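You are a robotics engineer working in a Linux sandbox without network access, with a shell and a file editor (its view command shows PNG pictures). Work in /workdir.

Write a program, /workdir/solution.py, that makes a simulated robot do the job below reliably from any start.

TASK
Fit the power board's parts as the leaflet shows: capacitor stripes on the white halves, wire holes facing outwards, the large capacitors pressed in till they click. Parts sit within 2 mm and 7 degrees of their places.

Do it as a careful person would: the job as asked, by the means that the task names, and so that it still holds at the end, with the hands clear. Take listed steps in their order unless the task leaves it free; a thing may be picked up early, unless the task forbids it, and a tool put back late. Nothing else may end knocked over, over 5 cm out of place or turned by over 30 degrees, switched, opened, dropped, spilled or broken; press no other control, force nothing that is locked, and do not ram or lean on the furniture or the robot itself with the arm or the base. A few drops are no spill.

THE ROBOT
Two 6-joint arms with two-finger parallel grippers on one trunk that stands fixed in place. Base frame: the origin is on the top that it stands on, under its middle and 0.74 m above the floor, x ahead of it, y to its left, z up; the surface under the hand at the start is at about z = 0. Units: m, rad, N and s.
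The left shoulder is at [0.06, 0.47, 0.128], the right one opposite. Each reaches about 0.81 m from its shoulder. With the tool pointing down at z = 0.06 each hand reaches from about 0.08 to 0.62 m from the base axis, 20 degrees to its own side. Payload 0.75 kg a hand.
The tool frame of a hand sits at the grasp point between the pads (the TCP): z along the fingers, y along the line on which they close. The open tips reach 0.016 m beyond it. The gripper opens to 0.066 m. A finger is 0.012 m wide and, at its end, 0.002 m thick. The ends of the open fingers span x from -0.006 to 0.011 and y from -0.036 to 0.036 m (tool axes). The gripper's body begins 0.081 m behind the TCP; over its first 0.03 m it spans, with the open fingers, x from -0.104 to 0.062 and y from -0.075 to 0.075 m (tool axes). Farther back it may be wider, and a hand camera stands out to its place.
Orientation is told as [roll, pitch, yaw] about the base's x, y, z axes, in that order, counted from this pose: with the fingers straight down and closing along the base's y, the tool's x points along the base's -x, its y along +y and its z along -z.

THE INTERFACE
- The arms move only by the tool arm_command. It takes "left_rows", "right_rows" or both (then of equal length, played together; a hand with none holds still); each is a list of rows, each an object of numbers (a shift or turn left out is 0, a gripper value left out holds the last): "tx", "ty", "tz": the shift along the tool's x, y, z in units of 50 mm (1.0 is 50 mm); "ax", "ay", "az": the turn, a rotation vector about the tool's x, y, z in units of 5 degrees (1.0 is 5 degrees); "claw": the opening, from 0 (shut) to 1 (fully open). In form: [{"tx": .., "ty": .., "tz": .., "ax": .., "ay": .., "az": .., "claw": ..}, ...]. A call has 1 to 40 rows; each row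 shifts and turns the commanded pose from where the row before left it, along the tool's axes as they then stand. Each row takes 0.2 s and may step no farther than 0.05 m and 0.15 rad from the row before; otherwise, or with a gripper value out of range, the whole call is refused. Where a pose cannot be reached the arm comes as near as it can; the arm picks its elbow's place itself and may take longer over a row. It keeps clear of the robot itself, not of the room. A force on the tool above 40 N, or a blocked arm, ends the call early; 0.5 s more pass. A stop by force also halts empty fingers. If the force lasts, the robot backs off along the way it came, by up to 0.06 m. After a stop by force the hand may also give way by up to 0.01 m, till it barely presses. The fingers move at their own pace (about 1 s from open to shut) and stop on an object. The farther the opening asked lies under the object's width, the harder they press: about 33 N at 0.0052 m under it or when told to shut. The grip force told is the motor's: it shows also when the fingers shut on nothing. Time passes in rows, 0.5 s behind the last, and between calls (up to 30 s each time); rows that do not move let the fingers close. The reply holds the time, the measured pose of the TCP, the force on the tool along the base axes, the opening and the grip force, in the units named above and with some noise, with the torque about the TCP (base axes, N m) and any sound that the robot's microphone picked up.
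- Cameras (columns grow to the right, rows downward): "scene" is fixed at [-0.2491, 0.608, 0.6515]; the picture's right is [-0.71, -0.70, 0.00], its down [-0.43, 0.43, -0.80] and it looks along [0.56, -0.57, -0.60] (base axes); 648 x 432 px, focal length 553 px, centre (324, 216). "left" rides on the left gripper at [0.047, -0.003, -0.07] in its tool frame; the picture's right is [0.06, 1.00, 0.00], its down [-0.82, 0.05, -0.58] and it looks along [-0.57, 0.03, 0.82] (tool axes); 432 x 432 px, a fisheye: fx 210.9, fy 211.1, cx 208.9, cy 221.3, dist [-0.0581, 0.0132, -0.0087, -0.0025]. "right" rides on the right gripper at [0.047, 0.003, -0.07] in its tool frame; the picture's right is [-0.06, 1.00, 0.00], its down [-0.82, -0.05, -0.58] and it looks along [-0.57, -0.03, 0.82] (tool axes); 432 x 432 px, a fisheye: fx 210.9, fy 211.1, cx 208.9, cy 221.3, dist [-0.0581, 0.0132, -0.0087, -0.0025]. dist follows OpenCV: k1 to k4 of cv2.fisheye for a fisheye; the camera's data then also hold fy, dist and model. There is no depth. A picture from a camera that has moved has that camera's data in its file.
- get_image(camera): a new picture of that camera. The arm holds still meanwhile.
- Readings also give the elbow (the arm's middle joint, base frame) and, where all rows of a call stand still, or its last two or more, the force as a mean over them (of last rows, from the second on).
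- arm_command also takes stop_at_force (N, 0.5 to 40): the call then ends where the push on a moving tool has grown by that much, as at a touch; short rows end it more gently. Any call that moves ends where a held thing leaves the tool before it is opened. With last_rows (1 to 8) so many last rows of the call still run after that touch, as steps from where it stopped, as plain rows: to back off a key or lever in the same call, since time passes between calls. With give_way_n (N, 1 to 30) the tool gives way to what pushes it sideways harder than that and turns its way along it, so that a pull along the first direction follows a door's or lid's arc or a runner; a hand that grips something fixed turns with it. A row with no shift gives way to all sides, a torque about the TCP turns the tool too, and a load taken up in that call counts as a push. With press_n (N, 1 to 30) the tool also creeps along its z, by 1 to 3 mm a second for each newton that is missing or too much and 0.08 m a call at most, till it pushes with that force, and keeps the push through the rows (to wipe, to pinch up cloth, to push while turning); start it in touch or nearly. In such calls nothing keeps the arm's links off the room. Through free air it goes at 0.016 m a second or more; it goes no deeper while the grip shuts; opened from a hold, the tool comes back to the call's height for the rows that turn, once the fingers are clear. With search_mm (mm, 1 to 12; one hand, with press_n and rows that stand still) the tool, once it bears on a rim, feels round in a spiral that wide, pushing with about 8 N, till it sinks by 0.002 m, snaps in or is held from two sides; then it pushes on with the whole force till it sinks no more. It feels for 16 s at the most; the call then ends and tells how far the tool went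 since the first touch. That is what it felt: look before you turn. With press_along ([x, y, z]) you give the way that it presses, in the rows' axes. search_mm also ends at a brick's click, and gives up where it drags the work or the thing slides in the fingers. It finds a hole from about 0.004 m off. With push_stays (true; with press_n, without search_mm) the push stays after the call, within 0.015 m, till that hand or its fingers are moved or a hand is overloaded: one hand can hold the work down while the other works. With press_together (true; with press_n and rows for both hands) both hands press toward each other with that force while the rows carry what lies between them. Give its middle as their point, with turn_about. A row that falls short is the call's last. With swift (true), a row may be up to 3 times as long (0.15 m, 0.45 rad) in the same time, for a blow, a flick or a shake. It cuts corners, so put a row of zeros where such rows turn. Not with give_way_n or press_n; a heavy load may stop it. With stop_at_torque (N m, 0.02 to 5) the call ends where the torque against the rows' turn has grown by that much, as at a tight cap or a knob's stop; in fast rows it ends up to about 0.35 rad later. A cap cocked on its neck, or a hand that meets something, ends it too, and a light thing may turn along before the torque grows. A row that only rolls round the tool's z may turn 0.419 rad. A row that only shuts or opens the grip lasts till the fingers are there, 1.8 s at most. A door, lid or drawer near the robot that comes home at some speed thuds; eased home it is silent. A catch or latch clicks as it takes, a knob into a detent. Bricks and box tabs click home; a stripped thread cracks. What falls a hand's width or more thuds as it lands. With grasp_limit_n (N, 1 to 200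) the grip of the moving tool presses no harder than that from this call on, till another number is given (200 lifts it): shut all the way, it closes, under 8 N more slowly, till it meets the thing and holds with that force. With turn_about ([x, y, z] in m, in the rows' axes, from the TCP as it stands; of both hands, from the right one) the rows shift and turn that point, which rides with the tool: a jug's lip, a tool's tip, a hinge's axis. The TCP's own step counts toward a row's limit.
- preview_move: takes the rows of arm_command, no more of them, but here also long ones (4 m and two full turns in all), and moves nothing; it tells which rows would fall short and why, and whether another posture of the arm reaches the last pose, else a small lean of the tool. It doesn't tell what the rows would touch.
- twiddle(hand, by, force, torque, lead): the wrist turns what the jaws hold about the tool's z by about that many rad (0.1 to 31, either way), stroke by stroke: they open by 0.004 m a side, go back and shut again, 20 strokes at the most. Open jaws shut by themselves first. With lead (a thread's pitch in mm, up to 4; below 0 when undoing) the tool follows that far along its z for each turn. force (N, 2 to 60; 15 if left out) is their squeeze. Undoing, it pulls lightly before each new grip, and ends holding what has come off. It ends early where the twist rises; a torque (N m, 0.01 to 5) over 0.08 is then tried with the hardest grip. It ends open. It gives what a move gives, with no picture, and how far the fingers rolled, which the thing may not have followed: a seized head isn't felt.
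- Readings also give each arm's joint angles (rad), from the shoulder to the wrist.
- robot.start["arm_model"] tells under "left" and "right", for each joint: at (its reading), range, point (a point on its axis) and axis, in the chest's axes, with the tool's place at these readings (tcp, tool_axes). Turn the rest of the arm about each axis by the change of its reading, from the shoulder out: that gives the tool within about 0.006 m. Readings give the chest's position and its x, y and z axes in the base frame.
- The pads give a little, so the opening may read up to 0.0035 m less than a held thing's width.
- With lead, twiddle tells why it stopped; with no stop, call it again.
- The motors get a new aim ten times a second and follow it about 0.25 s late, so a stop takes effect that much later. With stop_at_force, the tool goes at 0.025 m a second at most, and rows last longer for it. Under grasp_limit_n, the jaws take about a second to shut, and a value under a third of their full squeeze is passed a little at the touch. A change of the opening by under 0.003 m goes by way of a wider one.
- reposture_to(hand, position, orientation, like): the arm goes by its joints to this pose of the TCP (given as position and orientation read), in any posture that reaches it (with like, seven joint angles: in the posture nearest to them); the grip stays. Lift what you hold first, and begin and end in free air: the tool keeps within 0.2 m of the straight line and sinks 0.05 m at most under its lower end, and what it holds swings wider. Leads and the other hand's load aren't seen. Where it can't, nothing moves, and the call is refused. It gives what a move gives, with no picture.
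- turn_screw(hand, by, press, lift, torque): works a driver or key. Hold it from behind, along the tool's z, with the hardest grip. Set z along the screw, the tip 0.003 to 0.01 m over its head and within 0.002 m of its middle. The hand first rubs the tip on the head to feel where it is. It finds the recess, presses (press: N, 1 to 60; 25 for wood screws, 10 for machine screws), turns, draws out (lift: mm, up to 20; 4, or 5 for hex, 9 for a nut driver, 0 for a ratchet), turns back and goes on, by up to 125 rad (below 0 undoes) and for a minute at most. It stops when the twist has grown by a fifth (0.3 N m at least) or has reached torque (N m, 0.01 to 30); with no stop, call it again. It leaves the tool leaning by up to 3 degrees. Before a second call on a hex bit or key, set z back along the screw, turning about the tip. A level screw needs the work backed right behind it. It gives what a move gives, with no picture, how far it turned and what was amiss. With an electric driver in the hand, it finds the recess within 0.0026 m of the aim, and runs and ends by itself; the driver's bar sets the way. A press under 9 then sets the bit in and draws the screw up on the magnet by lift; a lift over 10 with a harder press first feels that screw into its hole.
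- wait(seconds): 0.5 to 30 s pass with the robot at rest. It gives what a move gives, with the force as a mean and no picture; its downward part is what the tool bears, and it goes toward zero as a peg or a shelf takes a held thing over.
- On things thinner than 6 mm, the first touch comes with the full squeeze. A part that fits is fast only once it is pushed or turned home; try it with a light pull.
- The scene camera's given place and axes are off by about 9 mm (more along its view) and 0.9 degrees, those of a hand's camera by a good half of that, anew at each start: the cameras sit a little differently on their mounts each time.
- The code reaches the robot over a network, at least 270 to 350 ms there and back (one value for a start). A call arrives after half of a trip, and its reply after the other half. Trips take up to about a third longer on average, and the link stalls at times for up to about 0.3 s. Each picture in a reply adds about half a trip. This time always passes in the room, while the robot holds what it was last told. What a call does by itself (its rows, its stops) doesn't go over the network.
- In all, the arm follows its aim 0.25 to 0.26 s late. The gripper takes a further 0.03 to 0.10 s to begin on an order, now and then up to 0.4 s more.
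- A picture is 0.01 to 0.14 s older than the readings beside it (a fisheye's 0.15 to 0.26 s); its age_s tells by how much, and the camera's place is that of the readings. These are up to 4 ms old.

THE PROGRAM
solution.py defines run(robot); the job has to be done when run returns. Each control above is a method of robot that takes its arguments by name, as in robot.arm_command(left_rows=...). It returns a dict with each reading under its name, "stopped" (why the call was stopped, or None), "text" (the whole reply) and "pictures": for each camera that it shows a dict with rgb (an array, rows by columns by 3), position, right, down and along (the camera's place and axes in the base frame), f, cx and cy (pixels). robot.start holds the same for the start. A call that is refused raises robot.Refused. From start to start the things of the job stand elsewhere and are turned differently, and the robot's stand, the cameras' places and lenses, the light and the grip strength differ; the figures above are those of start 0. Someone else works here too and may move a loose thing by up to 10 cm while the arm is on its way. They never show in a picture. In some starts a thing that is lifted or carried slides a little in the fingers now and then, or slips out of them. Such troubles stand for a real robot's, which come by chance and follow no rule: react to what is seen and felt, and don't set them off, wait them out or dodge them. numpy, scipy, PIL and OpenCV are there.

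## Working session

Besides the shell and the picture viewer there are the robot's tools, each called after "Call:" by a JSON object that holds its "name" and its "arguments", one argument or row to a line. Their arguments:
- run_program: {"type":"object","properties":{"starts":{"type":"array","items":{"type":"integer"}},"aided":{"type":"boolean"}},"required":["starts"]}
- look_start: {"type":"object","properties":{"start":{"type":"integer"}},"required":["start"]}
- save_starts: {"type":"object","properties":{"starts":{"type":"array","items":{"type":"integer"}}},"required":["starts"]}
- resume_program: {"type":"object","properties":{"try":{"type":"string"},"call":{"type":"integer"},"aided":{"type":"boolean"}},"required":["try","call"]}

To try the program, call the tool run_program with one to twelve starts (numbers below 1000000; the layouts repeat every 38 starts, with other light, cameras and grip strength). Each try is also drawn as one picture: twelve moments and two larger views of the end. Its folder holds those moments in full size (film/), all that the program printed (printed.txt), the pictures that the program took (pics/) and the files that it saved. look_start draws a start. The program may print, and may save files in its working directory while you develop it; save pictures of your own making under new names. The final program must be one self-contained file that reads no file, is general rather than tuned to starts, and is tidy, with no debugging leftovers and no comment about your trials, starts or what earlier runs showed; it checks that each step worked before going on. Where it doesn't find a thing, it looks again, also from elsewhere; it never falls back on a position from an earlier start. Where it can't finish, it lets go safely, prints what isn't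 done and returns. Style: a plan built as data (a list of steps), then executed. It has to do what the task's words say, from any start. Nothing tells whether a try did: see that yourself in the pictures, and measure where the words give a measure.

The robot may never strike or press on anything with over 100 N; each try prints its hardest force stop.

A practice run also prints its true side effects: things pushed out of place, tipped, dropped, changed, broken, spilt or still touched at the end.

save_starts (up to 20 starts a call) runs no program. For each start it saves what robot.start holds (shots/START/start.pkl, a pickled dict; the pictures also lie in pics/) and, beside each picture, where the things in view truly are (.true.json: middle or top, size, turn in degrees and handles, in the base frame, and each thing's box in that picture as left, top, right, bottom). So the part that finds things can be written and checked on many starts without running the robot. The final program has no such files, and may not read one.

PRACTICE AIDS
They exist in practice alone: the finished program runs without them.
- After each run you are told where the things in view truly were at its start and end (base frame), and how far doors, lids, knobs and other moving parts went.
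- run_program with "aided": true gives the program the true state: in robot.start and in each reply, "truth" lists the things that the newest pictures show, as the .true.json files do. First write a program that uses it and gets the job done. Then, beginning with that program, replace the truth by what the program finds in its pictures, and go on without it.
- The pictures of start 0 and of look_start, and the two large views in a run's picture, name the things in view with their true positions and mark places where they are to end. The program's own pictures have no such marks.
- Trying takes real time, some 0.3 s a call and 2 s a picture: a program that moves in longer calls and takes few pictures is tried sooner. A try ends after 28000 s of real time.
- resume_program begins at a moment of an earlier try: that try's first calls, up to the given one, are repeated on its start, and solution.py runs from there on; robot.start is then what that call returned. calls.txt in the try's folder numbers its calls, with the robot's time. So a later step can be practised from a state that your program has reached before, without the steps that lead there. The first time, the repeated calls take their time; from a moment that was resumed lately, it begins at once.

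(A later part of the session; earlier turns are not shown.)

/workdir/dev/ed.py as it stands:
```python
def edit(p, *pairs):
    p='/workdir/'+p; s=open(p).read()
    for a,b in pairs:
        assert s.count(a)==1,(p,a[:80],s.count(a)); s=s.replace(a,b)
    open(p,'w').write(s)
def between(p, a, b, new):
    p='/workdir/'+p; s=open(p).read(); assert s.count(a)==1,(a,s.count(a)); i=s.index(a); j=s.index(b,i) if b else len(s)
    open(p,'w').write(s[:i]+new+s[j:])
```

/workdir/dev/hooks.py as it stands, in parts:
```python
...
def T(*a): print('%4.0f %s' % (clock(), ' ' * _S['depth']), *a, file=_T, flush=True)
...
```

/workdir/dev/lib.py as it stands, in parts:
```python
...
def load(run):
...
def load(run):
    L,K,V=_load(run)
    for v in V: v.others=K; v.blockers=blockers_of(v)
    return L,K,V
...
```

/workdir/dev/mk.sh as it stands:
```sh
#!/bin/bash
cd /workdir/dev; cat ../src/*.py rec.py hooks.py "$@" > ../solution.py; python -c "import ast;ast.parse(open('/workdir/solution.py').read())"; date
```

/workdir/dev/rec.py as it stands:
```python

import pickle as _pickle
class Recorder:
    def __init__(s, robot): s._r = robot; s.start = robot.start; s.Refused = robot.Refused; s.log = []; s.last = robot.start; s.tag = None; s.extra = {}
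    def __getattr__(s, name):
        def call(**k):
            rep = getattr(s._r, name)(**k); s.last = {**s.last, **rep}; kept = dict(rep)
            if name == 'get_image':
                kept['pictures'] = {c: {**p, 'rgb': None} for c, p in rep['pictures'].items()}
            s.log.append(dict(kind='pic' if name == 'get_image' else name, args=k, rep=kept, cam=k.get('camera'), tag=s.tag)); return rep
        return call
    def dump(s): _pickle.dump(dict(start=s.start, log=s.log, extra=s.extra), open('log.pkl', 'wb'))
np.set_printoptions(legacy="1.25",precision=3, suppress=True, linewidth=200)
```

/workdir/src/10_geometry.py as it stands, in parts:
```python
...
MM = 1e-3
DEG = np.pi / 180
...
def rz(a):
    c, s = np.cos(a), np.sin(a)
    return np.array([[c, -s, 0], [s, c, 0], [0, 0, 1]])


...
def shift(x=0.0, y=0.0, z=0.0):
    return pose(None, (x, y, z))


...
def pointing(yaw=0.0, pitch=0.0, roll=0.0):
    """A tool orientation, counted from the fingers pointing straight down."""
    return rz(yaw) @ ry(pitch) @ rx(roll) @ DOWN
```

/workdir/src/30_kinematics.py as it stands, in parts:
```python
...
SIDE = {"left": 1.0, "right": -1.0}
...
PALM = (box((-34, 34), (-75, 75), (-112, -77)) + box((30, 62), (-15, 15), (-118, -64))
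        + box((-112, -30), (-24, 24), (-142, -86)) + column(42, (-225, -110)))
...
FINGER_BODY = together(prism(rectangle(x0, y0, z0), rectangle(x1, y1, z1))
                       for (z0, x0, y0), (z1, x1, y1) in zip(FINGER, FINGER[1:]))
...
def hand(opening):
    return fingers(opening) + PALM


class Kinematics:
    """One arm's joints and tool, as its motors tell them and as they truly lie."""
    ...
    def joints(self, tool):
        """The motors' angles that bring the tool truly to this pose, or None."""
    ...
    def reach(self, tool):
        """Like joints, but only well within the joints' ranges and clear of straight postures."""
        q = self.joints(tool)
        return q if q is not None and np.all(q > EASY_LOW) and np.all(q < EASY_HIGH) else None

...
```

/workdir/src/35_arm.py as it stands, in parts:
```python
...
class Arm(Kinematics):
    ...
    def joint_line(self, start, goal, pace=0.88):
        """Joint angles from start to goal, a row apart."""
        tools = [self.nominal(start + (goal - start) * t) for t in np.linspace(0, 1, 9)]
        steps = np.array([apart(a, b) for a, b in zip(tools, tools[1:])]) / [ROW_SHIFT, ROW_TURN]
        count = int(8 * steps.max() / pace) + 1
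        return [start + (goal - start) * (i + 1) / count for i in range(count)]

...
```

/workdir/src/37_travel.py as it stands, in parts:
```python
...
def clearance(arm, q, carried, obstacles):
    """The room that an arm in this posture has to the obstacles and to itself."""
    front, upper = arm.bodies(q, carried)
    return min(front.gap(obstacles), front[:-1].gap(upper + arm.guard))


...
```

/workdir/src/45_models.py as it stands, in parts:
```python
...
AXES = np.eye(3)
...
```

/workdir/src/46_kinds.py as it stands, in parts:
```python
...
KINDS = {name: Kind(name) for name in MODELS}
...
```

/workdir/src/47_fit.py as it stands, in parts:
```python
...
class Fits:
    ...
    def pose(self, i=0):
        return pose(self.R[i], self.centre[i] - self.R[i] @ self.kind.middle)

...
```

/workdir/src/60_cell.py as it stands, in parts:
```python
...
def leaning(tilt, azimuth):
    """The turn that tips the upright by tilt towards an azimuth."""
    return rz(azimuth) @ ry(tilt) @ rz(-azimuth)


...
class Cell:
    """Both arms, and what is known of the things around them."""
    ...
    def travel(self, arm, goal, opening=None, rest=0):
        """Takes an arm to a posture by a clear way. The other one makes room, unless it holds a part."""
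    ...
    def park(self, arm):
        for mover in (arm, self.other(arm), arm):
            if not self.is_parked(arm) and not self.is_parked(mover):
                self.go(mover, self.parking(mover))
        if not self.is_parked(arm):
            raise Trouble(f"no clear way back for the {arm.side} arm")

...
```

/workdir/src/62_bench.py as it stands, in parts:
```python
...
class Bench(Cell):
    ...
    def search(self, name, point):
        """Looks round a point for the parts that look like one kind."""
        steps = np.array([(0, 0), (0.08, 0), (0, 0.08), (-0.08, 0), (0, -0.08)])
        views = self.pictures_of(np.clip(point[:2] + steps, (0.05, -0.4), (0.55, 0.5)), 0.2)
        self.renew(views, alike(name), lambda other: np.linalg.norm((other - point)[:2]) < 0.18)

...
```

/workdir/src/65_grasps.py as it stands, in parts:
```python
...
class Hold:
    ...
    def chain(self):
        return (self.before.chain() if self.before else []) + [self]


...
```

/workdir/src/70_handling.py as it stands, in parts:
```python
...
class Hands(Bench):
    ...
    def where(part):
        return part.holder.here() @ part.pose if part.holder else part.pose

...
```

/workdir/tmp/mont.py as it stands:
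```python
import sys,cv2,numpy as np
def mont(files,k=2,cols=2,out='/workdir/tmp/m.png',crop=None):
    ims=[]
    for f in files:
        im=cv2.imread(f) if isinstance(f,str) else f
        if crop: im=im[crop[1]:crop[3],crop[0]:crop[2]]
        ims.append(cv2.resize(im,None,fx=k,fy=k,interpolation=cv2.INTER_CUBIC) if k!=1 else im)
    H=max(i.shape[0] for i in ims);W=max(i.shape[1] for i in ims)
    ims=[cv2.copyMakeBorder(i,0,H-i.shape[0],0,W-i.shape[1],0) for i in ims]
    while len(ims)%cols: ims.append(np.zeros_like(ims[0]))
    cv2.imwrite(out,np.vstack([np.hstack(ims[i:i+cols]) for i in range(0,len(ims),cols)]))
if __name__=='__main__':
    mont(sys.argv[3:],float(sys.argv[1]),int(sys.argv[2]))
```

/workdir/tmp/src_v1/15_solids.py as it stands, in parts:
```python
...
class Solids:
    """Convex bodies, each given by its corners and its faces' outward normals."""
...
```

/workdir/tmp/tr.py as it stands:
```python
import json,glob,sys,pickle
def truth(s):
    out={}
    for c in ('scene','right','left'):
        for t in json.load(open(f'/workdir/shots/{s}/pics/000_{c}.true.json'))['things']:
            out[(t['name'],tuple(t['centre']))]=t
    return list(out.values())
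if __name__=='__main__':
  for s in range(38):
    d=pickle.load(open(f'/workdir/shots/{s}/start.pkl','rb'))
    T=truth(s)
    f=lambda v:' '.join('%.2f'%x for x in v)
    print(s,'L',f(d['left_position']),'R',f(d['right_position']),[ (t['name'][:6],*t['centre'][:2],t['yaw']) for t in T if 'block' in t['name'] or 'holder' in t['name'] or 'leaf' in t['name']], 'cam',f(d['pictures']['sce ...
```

```bash
cd /workdir/dev; cat dry.py; python - <<'E'
from lib import *
for s in range(38):
    for t in truth(s):
        if t['name'] in KINDS:
            c=np.array(t['centre'])
            for side in (1,-1):
                d=c[:2]-[0.06,0.47*side]
                if np.hypot(*d)<0.2: print(s,t['name'],(c/MM).round(),(d/MM).round(),round(np.hypot(*d)/MM),t['tilt'],t['yaw'])
import re
L=pickle.load(open('/workdir/runs/026_start1/log.pkl','rb')); P=L['extra']['probe']
n=0
for side,q,room,k,text in P:
    m=re.search(r'fall short: row ([\d, ]+) \(',text); rows=[int(x) for x in m[1].split(',')] if m else []
    if (k in rows)!=('no clear posture' in text): n+=1; print(k,text[:250])
print(n)
E
```

```text
from lib import *
import time
class Fake:
    class Refused(Exception): pass
    def __init__(s,start): s.start=start
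    def reposture_to(s,**k): raise s.Refused()
def world(s):
    start=pickle.load(open(f'/workdir/shots/{s}/start.pkl','rb')); job=Job(Fake(start)); T=truth(s)
    for a in job.arms: a.at=a.aim=job.parking(a)
    b=[t for t in T if 'holder' in t['name']]
    b=b[0] if b else dict(centre=[0.28,0,0],yaw=-90)
    yaw=(b['yaw']+180)%180-180
    job.calibration=Calibration(job.arms,pose(rz(yaw*DEG),(*b['centre'][:2],BOARD_TOP)))
    job.blocks=together(box(*[(-x*500,x*500) for x in t['size'][:2]],(0,12)).at(pose(rz(t['yaw']*DEG),(*t['centre'][:2],0))) for t in T if 'parts block' in t['name'])
    job.move_board(job.board); rng=np.random.default_rng(s)
    for t in T:
        if t['name'] in KINDS and t['centre'][1]>-0.44:
            k=KINDS[t['name']]; R=rz(t['yaw']*DEG)
            if t['tilt']>45:
                h=t['foot_top_z'][1]-t['foot_top_z'][0]
                R=R@(rx(rng.choice([-1,1])*np.pi/2) if k.round or abs(h-k.size[1])<abs(h-k.size[0]) else ry(np.pi/2))
            floor=0.006 if t['tilt']<20 and t['foot_top_z'][0]>0.003 else 0.012 if t['foot_top_z'][0]>0.009 else 0
            c=np.array([*t['centre'][:2],floor+k.lowest(R[None])[0]])
            job.parts.append(Part(k,pose(R,c-R@k.middle)))
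    return job
if __name__=='__main__':
  for s in map(int,sys.argv[1:]):
    job=world(s); out=[]; t0=time.process_time()
    for place in job.places:
        ps=[p for p in job.parts if p.loose and p.kind.name==place.name]
        if not ps: out.append('-'); continue
        p=max(ps,key=lambda p:p.centre[1]); arm=job.nearest_arm(p.centre)
        vp=[next(job.viewpoints(arm,p.centre,d),None) is not None for d in (0.14,0.182)]
        route=Route(job,p,place.poses(job.board)); tag=''
        if (b:=job.block_under(p)):
            try: h,an=job.rocking_hold(Route(job,p),b); tag='W%s'%[round(a/DEG) for a in an]
            except Trouble as e: tag='W!!'
        ch=route.find()
        if not ch: tag+='NONE(%d) %s %s'%(len(route.starts()),p.kind.name,(p.centre/MM).round())
        else:
            h=ch[0]; q=h.arm.reach(route.rest@h.grasp.pose@STAND_OFF); w=find_way(h.arm,q,hand(h.opening),job.scenery()+job.body(job.other(h.arm)))
            tag+='%d:%.0f'%(len(ch),ch[-1].cost)+('' if w else 'NOWAY')
        if not any(vp): tag+='NOVIEW'
        out.append(tag); p.fitted=True; p.pose=place.poses(job.board)[0]
    print(s,*out,'cpu %.0f'%(time.process_time()-t0),flush=True)
1 screw terminal [214. 451.   6.] [154. -19.] 155 90 -14.0
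3 screw terminal [103. 298.   6.] [  43. -172.] 177 90 56.0
4 power relay [244. 424.  16.] [184. -46.] 190 0 -107.0
5 screw terminal [154. 335.   6.] [  94. -135.] 165 90 -12.0
5 power relay [238. 412.  16.] [178. -58.] 187 0 -146.0
6 transformer [184. 383.  17.] [124. -87.] 151 0 -67.0
7 screw terminal [215. 419.   6.] [155. -51.] 163 90 110.0
7 transformer [171. 309.  17.] [ 111. -161.] 196 0 -160.0
8 screw terminal [128. 348.   6.] [  68. -122.] 140 90 162.0
8 large capacitor [223. 411.  13.] [163. -59.] 173 90 -29.0
9 screw terminal [ 26. 274.   6.] [ -34. -196.] 199 90 -79.0
10 screw terminal [106. 325.   6.] [  46. -145.] 152 90 52.0
10 screw terminal [168. 326.   6.] [ 108. -144.] 180 90 -176.0
11 choke [156. 344.  14.] [  96. -126.] 158 0 -156.0
12 large capacitor [239. 473.  13.] [179.   3.] 179 90 -117.0
13 transformer [ 25. 309.  17.] [ -35. -161.] 165 0 -126.0
14 screw terminal [202. 401.   6.] [142. -69.] 158 90 -55.0
14 large capacitor [223. 434.  13.] [163. -36.] 167 90 62.0
15 screw terminal [206. 414.   6.] [146. -56.] 156 90 -117.0
15 power relay [ 78. 336.  16.] [  18. -134.] 135 0 35.0
16 large capacitor [133. 329.  13.] [  73. -141.] 159 90 -86.0
17 power relay [233. 383.  16.] [173. -87.] 194 0 117.0
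18 film capacitor [221. 394.   6.] [161. -76.] 178 90 173.0
18 power relay [136. 324.  16.] [  76. -146.] 165 0 87.0
19 film capacitor [137. 338.   6.] [  77. -132.] 153 90 -123.0
20 power relay [ 31. 290.  16.] [ -29. -180.] 182 0 139.0
22 transformer [209. 347.  19.] [ 149. -123.] 193 24 89.0
24 screw terminal [107. 352.   6.] [  47. -118.] 127 90 166.0
25 transformer [193. 333.  19.] [ 133. -137.] 191 13 2.0
26 power relay [174. 391.  16.] [114. -79.] 139 0 159.0
27 power relay [ 66. 353.  16.] [   6. -117.] 117 0 124.0
27 large capacitor [194. 399.  13.] [134. -71.] 152 90 -158.0
28 screw terminal [217. 438.   6.] [157. -32.] 160 90 5.0
28 large capacitor [120. 289.  13.] [  60. -181.] 191 90 -153.0
29 film capacitor [157. 350.   6.] [  97. -120.] 154 90 -10.0
30 large capacitor [130. 364.  13.] [  70. -106.] 127 90 -14.0
31 screw terminal [188. 345.   6.] [ 128. -125.] 179 90 -69.0
31 choke [160. 364.  14.] [ 100. -106.] 146 0 -83.0
32 transformer [-25. 292.  17.] [ -85. -178.] 197 0 103.0
33 transformer [ 96. 326.  17.] [  36. -144.] 148 0 -2.0
34 choke [234. 378.  14.] [174. -92.] 197 0 62.0
34 power relay [ 126. -298.   21.] [ 66. 172.] 184 4 -143.0
34 power relay [122. 312.  16.] [  62. -158.] 170 0 134.0
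35 screw terminal [111. 338.   6.] [  51. -132.] 142 90 -160.0
36 screw terminal [ 65. 341.   6.] [   5. -129.] 129 90 171.0
36 screw terminal [138. 312.   6.] [  78. -158.] 176 90 -63.0
37 screw terminal [119. 307.   6.] [  59. -163.] 173 90 141.0
37 small capacitor [246. 398.   8.] [186. -72.] 199 90 -175.0
21 left hand would fall short: row 17, 18, 19, 20, 21 (row 17: the arm would meet the robot's body; short by 0.005 m and 0.052 rad; another posture of the arm reaches the last pose)
29 right hand would fall short: row 28, 29 (row 28: the arm would meet the robot's body; short by 0.002 m and 0.07 rad; another posture of the arm reaches the last pose)
2
```

```bash
cd /workdir/dev; cat > q1.py <<'E'
def main(r):
    cell = Cell(r); seed = int(abs(r.start['left_position'][0]) * 1e4); rng = np.random.default_rng(seed); out = []
    for arm in cell.arms: cell.park(arm)
    arm = cell.arms[0]
    for opening in (0.066, 0.0):
        q0 = arm.joints(pose(pointing(), (0.27, 0.35, 0.12))); cell.travel(arm, q0, opening, rest=5)
        rng = np.random.default_rng(seed)
        for n in range(420 if opening else 80):
            while True:
                rad, az = rng.uniform(0.09, 0.19), rng.uniform(-1.8, 0.2)
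                p = arm.shoulder * [1, 1, 0] + [rad * np.cos(az), rad * np.sin(az), rng.uniform(0.008, 0.03) if rng.random() < 0.6 else rng.uniform(0.03, 0.14)]
                R = leaning(rng.uniform(0, 70) * DEG, az + rng.normal() * 1.0) @ pointing(rng.uniform(-3.14, 3.14))
                q = arm.reach(pose(R, p))
                if q is None: continue
                room = clearance(arm, q, hand(0.03), Solids())
                if -0.03 < room < 0.02: break
            aim = arm.aim
            rows = arm.rows(arm.joint_line(arm.aim, q)); arm.aim = aim
            if len(rows) > 40: continue
            try: text = r.preview_move(**{arm.side + '_rows': rows})['text']
            except r.Refused as e: text = 'REFUSED %s' % e
            out.append((arm.side, q, room, len(rows), text, opening))
    r.extra['probe'] = out
E
bash mk.sh q1.py
```

```text
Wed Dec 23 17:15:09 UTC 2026
```

Call:
{"name": "run_program", "arguments": {
  "starts": [2,3,7],
  "aided": true
}}

```text
start 2: the program ran to its end; ended at 150 s after 506 calls; force stops 0; side effects: none; picture: runs/027_start2/film.png
truly, at the start (base frame, m): buzzer middle [0.41, 0.11, 0.01], turned -9.0 degrees; film capacitor middle [0.404, -0.132, 0.006], turned -110.0 degrees; screw terminal middle [0.456, 0.1, 0.006], turned 132.0 degrees; screw terminal middle [0.261, 0.118, 0.006], turned 170.0 degrees; choke middle [0.384, 0.42, 0.014], turned -132.0 degrees; small capacitor middle [0.426, 0.075, 0.008], turned -124.0 degrees; small capacitor middle [0.217, 0.246, 0.023], turned -160.0 degrees; power relay middle [0.475, -0.156, 0.016], turned -10.0 degrees; power relay middle [0.212, 0.34, 0.022], turned 32.0 degrees; power relay middle [0.125, 0.072, 0.016], turned -79.0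 degrees; transformer middle [0.06, 0.084, 0.017], turned -144.0 degrees; heat sink middle [0.417, -0.042, 0.007], turned -30.0 degrees; large capacitor middle [0.305, 0.427, 0.013], turned 30.0 degrees; large capacitor middle [0.592, 0.302, 0.013], turned 87.0 degrees; clock module middle [0.409, -0.411, 0.017], turned -90.0 degrees; control knob middle [0.351, -0.387, 0.022], turned -90.0 degrees
truly, at the end (base frame, m): buzzer middle [0.41, 0.11, 0.01], turned -9.0 degrees; screw terminal middle [0.456, 0.1, 0.006], turned 132.0 degrees; screw terminal middle [0.261, 0.118, 0.006], turned 170.0 degrees; choke middle [0.384, 0.42, 0.014], turned -132.0 degrees; small capacitor middle [0.426, 0.075, 0.008], turned -124.0 degrees; small capacitor middle [0.217, 0.246, 0.023], turned -160.0 degrees; power relay middle [0.475, -0.156, 0.016], turned -10.0 degrees; power relay middle [0.212, 0.34, 0.022], turned 32.0 degrees; power relay middle [0.125, 0.072, 0.016], turned -79.0 degrees; transformer middle [0.06, 0.084, 0.017], turned -144.0 degrees; heat sink middle [0.417, -0.042, 0.007], turned -30.0 degrees; large capacitor middle [0.305, 0.427, 0.013], turned 30.0 degrees; large capacitor middle [0.592, 0.302, 0.013], turned 87.0 degrees; wide parts block middle [0.332, 0.258, 0.006], turned -90.0 degrees; spacer middle [0.293, -0.363, 0.025], turned -90.0 degrees; spacer middle [0.235, -0.363, 0.025], turned -90.0 degrees

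start 3: the program ran to its end; ended at 169 s after 506 calls; force stops 0; side effects: none; picture: runs/027_start3/film.png
truly, at the start (base frame, m): buzzer middle [0.44, 0.03, 0.01], turned 45.0 degrees; film capacitor middle [0.115, -0.075, 0.006], turned 75.0 degrees; screw terminal middle [0.184, 0.289, 0.006], turned -149.0 degrees; screw terminal middle [0.103, 0.298, 0.006], turned 56.0 degrees; choke middle [0.399, 0.061, 0.014], turned -168.0 degrees; small capacitor middle [0.085, -0.124, 0.008], turned -139.0 degrees; small capacitor middle [0.447, 0.389, 0.008], turned -90.0 degrees; power relay middle [0.167, 0.01, 0.016], turned 83.0 degrees; power relay middle [0.342, 0.38, 0.007], turned -145.0 degrees; power relay middle [0.173, 0.123, 0.016], turned 151.0 degrees; transformer middle [0.094, 0.026, 0.017], turned -27.0 degrees; heat sink middle [0.465, -0.15, 0.007], turned 89.0 degrees; large capacitor middle [0.363, 0.103, 0.012], turned -121.0 degrees; large capacitor middle [0.455, -0.035, 0.013], turned 108.0 degrees; power board holder middle [0.275, -0.02, 0.014], turned -90.0 degrees; narrow parts block middle [0.325, -0.215, 0.006], turned -90.0 degrees
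truly, at the end (base frame, m): buzzer middle [0.44, 0.03, 0.01], turned 45.0 degrees; film capacitor middle [0.115, -0.075, 0.006], turned 75.0 degrees; screw terminal middle [0.184, 0.289, 0.006], turned -149.0 degrees; screw terminal middle [0.103, 0.298, 0.006], turned 56.0 degrees; choke middle [0.399, 0.061, 0.014], turned -168.0 degrees; small capacitor middle [0.085, -0.124, 0.008], turned -139.0 degrees; small capacitor middle [0.447, 0.389, 0.008], turned -90.0 degrees; power relay middle [0.167, 0.01, 0.016], turned 83.0 degrees; power relay middle [0.342, 0.38, 0.007], turned -145.0 degrees; power relay middle [0.173, 0.123, 0.016], turned 151.0 degrees; transformer middle [0.094, 0.026, 0.017], turned -27.0 degrees; heat sink middle [0.465, -0.15, 0.007], turned 89.0 degrees; large capacitor middle [0.363, 0.103, 0.012], turned -121.0 degrees; large capacitor middle [0.455, -0.035, 0.013], turned 108.0 degrees; wide parts block middle [0.332, 0.258, 0.006], turned -90.0 degrees; spacer middle [0.293, -0.363, 0.025], turned -90.0 degrees

start 7: the program ran to its end; ended at 205 s after 505 calls; force stops 0; side effects: none; picture: runs/027_start7/film.png
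truly, at the start (base frame, m): buzzer middle [0.168, 0.023, 0.01], turned -57.0 degrees; film capacitor middle [0.405, 0.014, 0.006], turned 153.0 degrees; screw terminal middle [0.439, 0.012, 0.006], turned -55.0 degrees; screw terminal middle [0.215, 0.419, 0.006], turned 110.0 degrees; choke middle [0.159, 0.154, 0.014], turned 136.0 degrees; small capacitor middle [0.383, -0.056, 0.008], turned -115.0 degrees; small capacitor middle [0.346, 0.411, 0.008], turned 47.0 degrees; power relay middle [0.179, -0.182, 0.016], turned -60.0 degrees; power relay middle [0.492, 0.259, 0.007], turned -94.0 degrees; power relay middle [0.494, 0.302, 0.007], turned -108.0 degrees; transformer middle [0.171, 0.309, 0.017], turned -160.0 degrees; heat sink middle [0.406, -0.131, 0.007], turned 93.0 degrees; large capacitor middle [0.489, 0.095, 0.018], turned 101.0 degrees; large capacitor middle [0.419, 0.125, 0.013], turned 170.0 degrees; clock module middle [0.409, -0.411, 0.017], turned -90.0 degrees; control knob middle [0.351, -0.387, 0.022], turned -90.0 degrees
truly, at the end (base frame, m): buzzer middle [0.168, 0.023, 0.01], turned -57.0 degrees; film capacitor middle [0.405, 0.014, 0.006], turned 153.0 degrees; screw terminal middle [0.439, 0.012, 0.006], turned -55.0 degrees; screw terminal middle [0.215, 0.419, 0.006], turned 110.0 degrees; choke middle [0.159, 0.154, 0.014], turned 136.0 degrees; small capacitor middle [0.383, -0.056, 0.008], turned -115.0 degrees; small capacitor middle [0.346, 0.411, 0.008], turned 47.0 degrees; power relay middle [0.179, -0.182, 0.016], turned -60.0 degrees; power relay middle [0.492, 0.259, 0.007], turned -94.0 degrees; power relay middle [0.494, 0.302, 0.007], turned -108.0 degrees; transformer middle [0.171, 0.309, 0.017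], turned -160.0 degrees; heat sink middle [0.406, -0.131, 0.007], turned 93.0 degrees; large capacitor middle [0.489, 0.095, 0.018], turned 101.0 degrees; large capacitor middle [0.419, 0.125, 0.013], turned 170.0 degrees; wide parts block middle [0.348, 0.256, 0.006], turned -91.0 degrees; spacer middle [0.293, -0.363, 0.025], turned -90.0 degrees
```

```bash
cd /workdir/dev; cat > q2.py <<'E'
from lib import *
import re
D=[]; pairs=[]
for f in sorted(glob.glob('/workdir/runs/02[67]_start*/log.pkl')):
    L=pickle.load(open(f,'rb')); P=L['extra']['probe']; K={h:Kinematics(h,L['start']) for h in SIDE}; seen={}
    for side,q,room,n,text,*op in P:
        m=re.search(r'fall short: row ([\d, ]+) \(',text)
        rows=[int(x) for x in m[1].split(',')] if m else []
        if rows and 'meet' not in text: continue
        last=n in rows; key=tuple(q.round(3))
        if op and op[0]==0:
            if key in seen: pairs.append((seen[key],last))
            continue
        seen[key]=last
        if rows and not last: continue
        k=K[side]; T,F,U=k.chain(q); S=shift(*-k.shoulder*[1,1,0])
        short=re.search(r'short by ([\d.]+) m and ([\d.]+) rad',text) if rows==[n] else None
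        D.append((last,S@T,S@F,S@U,q,room,side,short and (float(short[1]),float(short[2]))))
y=np.array([d[0] for d in D]); T=np.array([d[1] for d in D]); U=np.array([d[3] for d in D]); F=np.array([d[2] for d in D]); Q=np.array([d[4] for d in D])
print(len(D),y.sum(),Counter(pairs))
def best(v):
    o=np.argsort(v); err=np.cumsum(~y[o])+(y.sum()-np.cumsum(y[o])); i=err.argmin(); return err[i],v[o][i]
E
python q2.py; python - <<'E'
from q2 import *
r=np.hypot(T[:,0,3],T[:,1,3]); low=T[:,2,3]<0.03
for a in np.arange(90,190,10): m=low&(r>a*MM)&(r<(a+10)*MM); print(a,m.sum(),(~y[m]).sum())
E
```

```text
1819 976 Counter({(False, False): 90, (True, True): 88, (True, False): 59, (False, True): 3})
1819 976 Counter({(False, False): 90, (True, True): 88, (True, False): 59, (False, True): 3})
90 69 0
100 80 0
110 100 3
120 130 15
130 114 30
140 138 65
150 86 48
160 82 49
170 49 34
180 44 36
```

```bash
cd /workdir/dev; sed -i 's/            if key in seen: pairs.append((seen\[key\],last))\n            continue//' q2.py; python - <<'E'
from ed import *
edit('dev/q2.py',("pairs.append((seen[key],last))\n            continue\n","pairs.append((seen[key],last))\n"),("short and (float(short[1]),float(short[2]))))","short and (float(short[1]),float(short[2])),op[0] if op else 0.066))"))
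E
cat > q4.py <<'E'
from q2 import *
from scipy.optimize import minimize
S=np.array([SIDE[d[6]] for d in D]); O=np.array([d[8] for d in D]); W=np.arctan2(U[:,1,1]*0-U[:,0,1],U[:,1,1])
R,P=T[:,:3,:3],T[:,:3,3]
def unpack(x,nf,nh,nb): x=x.reshape(-1,4); return x[:nf],x[nf:nf+nh],x[nf+nh:]
def run(f,h,b,waist,reg=30,taus=(0.005,0.0025,0.0012),idx=None):
    nf,nh,nb=len(f),len(h),len(b); x0=np.vstack([f,h,b]).ravel()*MM
    Rw=np.array([rz(w) for w in W]); Rb=np.where(np.array(waist)[None,:,None,None],Rw[:,None],np.eye(3))  # n,b,3,3
    def model(x):
        f,h,b=unpack(x,nf,nh,nb); n=len(R)
        lf=f[None,:,:3]+O[:,None,None]/2*AXES[1]; lh=np.broadcast_to(h[:,:3],(n,nh,3))
        loc=np.concatenate([lf,lf*[1,-1,1],lh,lh*[1,-1,1]],1); r=np.r_[f[:,3],f[:,3],h[:,3],h[:,3]]
        p=loc@R.transpose(0,2,1)+P[:,None]
        c=np.einsum('nbij,bj->nbi',Rb,b[:,:3]); c2=np.einsum('nbij,bj->nbi',Rb,b[:,:3]*[1,-1,1]); c=np.concatenate([c,c2],1)
        v=p[:,:,None]-c[:,None]; l=np.linalg.norm(v,axis=-1); return l-r[:,None]-np.r_[b[:,3],b[:,3]],v/l[...,None]
    def loss(z,tau):
        x=z/100; d,u=model(x); m0=d.min((1,2)); e=np.exp(-(d-m0[:,None,None])/(tau/2)); s=e.sum((1,2)); m=m0-tau/2*np.log(s)
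        sg=np.where(y,1,-1); a=np.clip(sg*m/tau,-50,50); l=np.log1p(np.exp(a)); Lo=np.log1p(l/3).sum()*3
        g=(sg/tau/(1+np.exp(-a))/(1+l/3))[:,None,None]*e/s[:,None,None]
        gp=np.einsum('nkb,nkbi->nki',g,u); gl=gp@R; gl=gl.sum(0); gr=-g.sum((0,2))
        gc=-np.einsum('nkb,nkbi->nbi',g,u); gb=np.einsum('nbij,nbi->bj',Rb,gc[:,:nb])+np.einsum('nbij,nbi->bj',Rb,gc[:,nb:])*[1,-1,1]; grb=-g.sum((0,1))
        G=np.vstack([np.c_[gl[:nf]+gl[nf:2*nf]*[1,-1,1],gr[:nf]+gr[nf:2*nf]],np.c_[gl[2*nf:2*nf+nh]+gl[2*nf+nh:]*[1,-1,1],gr[2*nf:2*nf+nh]+gr[2*nf+nh:]],np.c_[gb,grb[:nb]+grb[nb:]]]).ravel()
        return Lo+reg*((x-x0)**2).sum(),(G+2*reg*(x-x0))/100
    x=x0
    for tau in taus: x=minimize(loss,x*100,args=(tau,),jac=True,method='L-BFGS-B',options=dict(maxiter=120)).x/100
    d=model(x)[0]; m=d.min((1,2)); wrong=(m<0)!=y
    print('wrong',wrong.sum(),'>2mm',(wrong&(abs(m)>0.002)).sum(),'>5mm',(wrong&(abs(m)>0.005)).sum(),'blocked but free by',np.sort(m[wrong&y]/MM)[-8:].round(1))
    k=d.min(2).argmin(1)[y]; kk=np.where(k<2*nf,k%nf,nf+(k-2*nf)%nh); use=np.r_[np.bincount(kk,minlength=nf+nh),np.bincount(d.min(1).argmin(1)[y]%nb,minlength=nb)]
    for row,u in zip(x.reshape(-1,4),use): print('  ',(row/MM).round(),u)
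    return x,m
if __name__=='__main__':
    run([(4,3,5,15),(0,10,-30,25),(0,12,-60,30)],[(0,45,-92,35),(45,0,-90,30),(-80,0,-112,30),(0,0,-140,50)],[(40,36,50,53),(40,0,50,53),(-20,36,50,53),(10,0,110,55)],[0,0,0,1])
E
time python q4.py
```

```text
2058 1067 Counter({(False, False): 90, (True, True): 88, (True, False): 59, (False, True): 3})
wrong 113 >2mm 55 >5mm 19 blocked but free by [ 6.2  6.3  6.4  6.5  6.6  7.   7.4 12.7]
   [ 3.  1. -2. 22.] 592
   [-16.   8. -40.  23.] 193
   [ 21.  18. -49.  16.] 173
   [  7.  59. -89.  28.] 58
   [ 71.   0. -85.   3.] 24
   [ -89.    0. -122.   31.] 27
   [  -1.    0. -140.   48.] 0
   [54. 43. 56. 44.] 633
   [61.  0. 57. 44.] 197
   [-19.  57.  59.  51.] 228
   [ -3.   0. 170.  31.] 9
real	0m12.740s
user	0m10.500s
sys	0m2.157s
```

```bash
cd /workdir/dev; cat > q6.py <<'E'
from q4 import *
rng=np.random.default_rng(int(sys.argv[1]))
f=np.array([(3,1,-2,22),(-16,8,-40,23),(21,18,-49,16),(0,5,-20,22)]); h=np.array([(7,59,-89,28),(45,0,-85,25),(-89,0,-122,31),(-50,0,-110,30)])
b=np.array([(54,43,56,44),(61,0,57,44),(-19,57,59,51),(15,55,56,46),(0,0,150,45)])
for i in range(2):
    run(*(a+rng.normal(size=a.shape)*4*[1,1,1,0.3] for a in (f,h,b)),[0,0,0,0,1],reg=10,taus=(0.003,0.0015,0.0008))
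E
python q6.py 1 & python q6.py 2 > ../tmp/o2; wait; cat ../tmp/o2
```

```text
2058 1067 Counter({(False, False): 90, (True, True): 88, (True, False): 59, (False, True): 3})
wrong 74 >2mm 29 >5mm 10 blocked but free by [2.3 2.3 3.5 4.  4.6 5.4 6.  9.4]
   [ 2.  1.  1. 17.] 525
   [-21.  23. -34.   7.] 151
   [ 21.  17. -38.  11.] 224
   [-23.   0. -32.   8.] 52
   [  7.  59. -91.  25.] 59
   [ 57.   0. -87.  11.] 28
   [ -89.   21. -112.   21.] 28
   [ -45.    0. -110.   18.] 0
   [87. 50. 75. 16.] 108
   [ 70. -19.  59.  37.] 348
   [-21.  57.  59.  53.] 220
   [49. 56. 55. 38.] 384
   [ 28.   0. 169.   6.] 7
wrong 70 >2mm 31 >5mm 9 blocked but free by [2.6 3.4 3.5 4.1 4.1 5.2 6.1 9.7]
   [ 1.  1.  3. 17.] 462
   [-15.  12. -40.  20.] 224
   [ 19.  17. -42.  14.] 162
   [ 18.  14. -13.   6.] 112
   [  8.  58. -91.  27.] 50
   [ 57.   0. -86.  12.] 28
   [ -90.   23. -112.   22.] 29
   [ -46.    1. -118.   27.] 0
   [84. 49. 73. 17.] 149
   [67. 16. 57. 39.] 316
   [-21.  57.  58.  52.] 214
   [49. 55. 54. 37.] 379
   [ -0.   0. 143.  36.] 9
2058 1067 Counter({(False, False): 90, (True, True): 88, (True, False): 59, (False, True): 3})
wrong 87 >2mm 39 >5mm 17 blocked but free by [ 5.2  5.4  5.4  5.9  6.4  6.9  7.1 14.5]
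   [ 2.  2.  2. 19.] 505
   [-17.  14. -38.  18.] 220
   [ 22.  17. -60.  18.] 117
   [ 25.  22. -22.   3.] 139
   [  6.  60. -92.  27.] 40
   [ 58.  -0. -89.  11.] 23
   [-102.    0. -117.   25.] 23
   [ -54.   -2. -114.   21.] 0
   [54. 55. 58. 36.] 391
   [68. 25. 59. 38.] 430
   [-25.  72.  64.  38.] 110
   [-12.  43.  51.  59.] 131
   [ 18.   0. 187.   8.] 5
wrong 79 >2mm 29 >5mm 8 blocked but free by [2.5 3.7 3.7 3.9 4.  4.9 6.3 9.1]
   [ 2.  1.  2. 17.] 488
   [-16.  12. -40.  19.] 221
   [ 22.  18. -49.  13.] 128
   [ 19.  16. -25.   8.] 128
   [  6.  58. -91.  26.] 45
   [ 58.  -0. -87.  11.] 27
   [ -90.  -22. -114.   23.] 30
   [ -47.   -0. -115.   19.] 0
   [83. 50. 73. 18.] 155
   [ 68. -17.  58.  39.] 330
   [-21.  58.  59.  51.] 211
   [48. 56. 54. 38.] 361
   [  4.  -0. 160.  27.] 10
```

```bash
cd /workdir/dev; cat > q5.py <<'E'
from q2 import *
from scipy.optimize import minimize
O=np.array([d[8] for d in D])
def cloud(s):
    out=[]
    for b in s.corners:
        b=np.unique(b.round(5),axis=0); i,j=np.triu_indices(len(b)); out.append((b[i]+b[j])/2)
    return np.unique(np.vstack(out).round(4),axis=0)
f=cloud(FINGER_BODY); h=cloud(PALM[[0,1,2]]); print(len(f),len(h))
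lf=f+O[:,None,None]/2*AXES[1]; loc=np.concatenate([lf,lf*[1,-1,1],np.broadcast_to(h,(len(O),*h.shape))],1)
C=loc@T[:,:3,:3].transpose(0,2,1)+T[:,None,:3,3]; C[...,1]=abs(C[...,1])
near=np.argsort(np.linalg.norm(C-[0,0,0.06],axis=-1),1)[:,:110]; C=np.take_along_axis(C,near[...,None],1).astype(np.float32)/MM
AZ=np.array([0,45,90,135])*DEG; N=np.c_[np.cos(AZ),np.sin(AZ)]; Pn=(C[...,:2]@N.T).transpose(2,0,1).copy(); Z=C[...,2]
def model(x):
    o,zs,dr=x[:4],x[4:7],x[7:9]
    side=np.max(Pn-o[:,None,None],0); zz=np.r_[0,zs]; 
    lo=(side-dr[0]*(Z/zs[0]-1))/np.hypot(1,dr[0]/zs[0]); hi=(side+dr[1]*(Z-zs[1])/(zs[2]-zs[1]))/np.hypot(1,dr[1]/(zs[2]-zs[1]))
    return np.maximum(np.maximum(side,lo),np.maximum(hi,Z-zs[2])).min(1)
def loss(x,tau):
    m=model(x); l=np.log1p(np.exp(np.clip(np.where(y,m,-m)/tau,-50,50))); return np.log1p(l/3).sum()*3
x=np.array([115,120,115,110,40,80,110,10,15.])
for tau in (3,1.5): x=minimize(loss,x,args=(tau,),method='Powell',options=dict(maxfev=900,xtol=0.2)).x
m=model(x); wrong=(m<0)!=y
print(x.round(1),'wrong',wrong.sum(),'>2mm',(wrong&(abs(m)>2)).sum(),'>5mm',(wrong&(abs(m)>5)).sum(),np.sort(m[wrong&y])[-12:].round(1),np.sort(m[wrong&~y])[:12].round(1))
E
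time python q5.py
```

```text
2058 1067 Counter({(False, False): 90, (True, True): 88, (True, False): 59, (False, True): 3})
105 81
[107.2 111.3 103.4 113.2  37.6  83.2  95.5  17.2  59.6] wrong 167 >2mm 108 >5mm 47 [ 7.6  8.5  9.3 11.2 11.3 13.8 14.3 15.  15.6 15.8 22.5 48.7] [-14.9 -11.8 -10.8 -10.4 -10.2  -9.2  -9.   -8.4  -8.1  -8.   -7.3  -6.8]
real	0m6.264s
user	0m5.379s
sys	0m0.219s
```

```bash
cd /workdir/dev; cat > q5.py <<'E'
from q2 import *
from scipy.optimize import minimize
O=np.array([d[8] for d in D])
f=np.unique(FINGER_BODY.corners.reshape(-1,3).round(5),axis=0); h=np.unique(PALM[[0,1,2]].corners.reshape(-1,3).round(5),axis=0)
lf=f+O[:,None,None]/2*AXES[1]; loc=np.concatenate([lf,lf*[1,-1,1],np.broadcast_to(h,(len(O),*h.shape))],1)
C=loc@T[:,:3,:3].transpose(0,2,1)+T[:,None,:3,3]; C[...,1]=abs(C[...,1]); C/=MM
def model(x):
    b=x.reshape(-1,4); v=C[:,:,None]-b[:,:3]; l=np.linalg.norm(v,axis=-1); return l-b[:,3],v/l[...,None]
def loss(x,tau):
    d,u=model(x); m0=d.min((1,2)); e=np.exp(-(d-m0[:,None,None])/(tau/3)); s=e.sum((1,2)); m=m0-tau/3*np.log(s)
    sg=np.where(y,1,-1); a=np.clip(sg*m/tau,-50,50); l=np.log1p(np.exp(a)); g=(sg/tau/(1+np.exp(-a))/(1+l/3))[:,None,None]*e/s[:,None,None]
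    return np.log1p(l/3).sum()*3,np.c_[-np.einsum('nkb,nkbi->bi',g,u),-g.sum((0,1))].ravel()
x=np.array([(83,50,73,25),(68,10,58,48),(-21,58,59,58),(48,56,54,46),(0,0,130,60.)]).ravel()
for tau in (3,1.5): x=minimize(loss,x,args=(tau,),jac=True,method='L-BFGS-B',options=dict(maxiter=80)).x
m=model(x)[0].min((1,2)); wrong=(m<0)!=y
print(x.reshape(-1,4).round(1),'wrong',wrong.sum(),'>2mm',(wrong&(abs(m)>2)).sum(),'>5mm',(wrong&(abs(m)>5)).sum(),np.sort(m[wrong&y])[-12:].round(1),np.sort(m[wrong&~y])[:12].round(1))
E
time python q5.py
```

```text
2058 1067 Counter({(False, False): 90, (True, True): 88, (True, False): 59, (False, True): 3})
[[ 80.7  55.5  60.4  25.3]
 [ 67.8  18.5  51.7  45.8]
 [-19.2  63.3  52.8  53.5]
 [ 45.9  57.9  51.9  42.9]
 [-14.6  -3.2 149.5  45.8]] wrong 154 >2mm 97 >5mm 40 [6.2 6.5 6.5 6.7 6.7 6.9 7.  7.4 7.8 7.9 9.4 9.6] [-17.7 -17.7 -15.3 -14.6 -13.8 -12.1 -11.  -10.9 -10.9 -10.3 -10.   -7.8]
real	0m12.378s
user	0m10.756s
sys	0m1.455s
```

```bash
cd /workdir/dev; cp -r ../src ../bak/src_1730; cat > q6.py <<'E'
from q4 import *
f=np.array([(2,1,2,17),(-16,12,-40,19),(22,18,-49,13),(19,16,-25,8)]); h=np.array([(6,58,-91,26),(58,0,-87,11),(-90,22,-114,23)])
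b=np.array([(83,50,73,18),(68,17,58,39),(-21,58,59,51),(48,56,54,38),(0,0,150,35)])
x,m=run(f,h,b,[0,0,0,0,0],reg=10,taus=(0.0015,0.0008))
E
python q6.py; grep -n "guard\|\.reach(\|find_way\|is_clear" ../src/*.py hooks.py | cut -c1-170
```

```text
2058 1067 Counter({(False, False): 90, (True, True): 88, (True, False): 59, (False, True): 3})
wrong 78 >2mm 28 >5mm 8 blocked but free by [2.6 3.5 3.6 3.7 4.1 4.9 6.3 9.2]
   [ 2.  1.  2. 17.] 491
   [-16.  12. -40.  19.] 220
   [ 22.  18. -49.  13.] 127
   [ 19.  17. -25.   7.] 129
   [  6.  58. -91.  26.] 44
   [ 57.   0. -88.  12.] 27
   [ -90.   22. -112.   21.] 29
   [84. 50. 73. 18.] 156
   [68. 17. 58. 39.] 330
   [-21.  58.  59.  51.] 212
   [48. 56. 55. 38.] 360
   [  3.   0. 143.  36.] 9
../src/30_kinematics.py:45:        self.base, self.guard = BASE_BODY.at(shift(*self.shoulder)), BASE_GUARD.at(shift(*self.shoulder))
../src/37_travel.py:17:    return min(front.gap(obstacles), front[:-1].gap(upper + arm.guard))
../src/37_travel.py:20:def is_clear(arm, stops, carried, obstacles, room):
../src/37_travel.py:37:def find_way(arm, goal, carried, obstacles):
../src/37_travel.py:52:        if is_clear(arm, stops, carried, obstacles, room):
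../src/60_cell.py:58:        way = find_way(arm, goal, self.carried(arm, early or 0.0), obstacles)
../src/60_cell.py:99:            q = arm.reach(pose(R, target - sight * distance - R @ arm.mount[:3, 3]))
../src/62_bench.py:89:                q = arm.reach(pose(R, np.maximum(point, (-1, -1, 0.085))))
../src/65_grasps.py:95:        postures = [arm.reach(M) for M in (tool, tool @ STAND_OFF, LIFTED @ tool)]
../src/65_grasps.py:104:            firm, loose = front.gap(self.fixed[1:] + arm.guard), front.gap(self.others)
../src/65_grasps.py:116:            q = arm.reach(tool) if tilt_of(tool) < (48 + 7 * grasp.made) * DEG else None
../src/65_grasps.py:117:            if q is not None and all(arm.reach(M) is not None for M in (LIFTED @ tool, tool @ STAND_OFF)):
../src/70_handling.py:56:        self.travel(arm, arm.reach(self.where(part) @ grasp @ STAND_OFF), hold.opening, rest=2)
../src/70_handling.py:114:            theirs = None if mine is None else taker.reach(tool @ relative)
../src/70_handling.py:156:            back, away = taker.reach(tool @ relative @ STAND_OFF), giver.reach(tool @ STAND_OFF)
../src/70_handling.py:157:            if back is None or away is None or giver.reach(tool) is None:
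../src/70_handling.py:182:            postures = [arm.reach(M) for M in (LIFTED @ tool, tool, tool @ STAND_OFF)]
../src/70_handling.py:195:            postures = [arm.reach(M) for M in [LIFTED @ tools[0]] + tools]
../src/70_handling.py:221:        self.travel(arm, arm.reach(LIFTED @ tools[0]), 0.0)
../src/72_blocks.py:54:            postures = [hold.arm.reach(frame @ rocked(grasp, side * angle * share, 0.003)) for share in (1, 0.5)]
../src/75_fitting.py:78:                    self.travel(arm, arm.reach(above @ goal @ inverse(part.pose)), rest=2)
../src/75_fitting.py:118:            self.travel(arm, arm.reach(LIFTED @ tool), 0.0)
```

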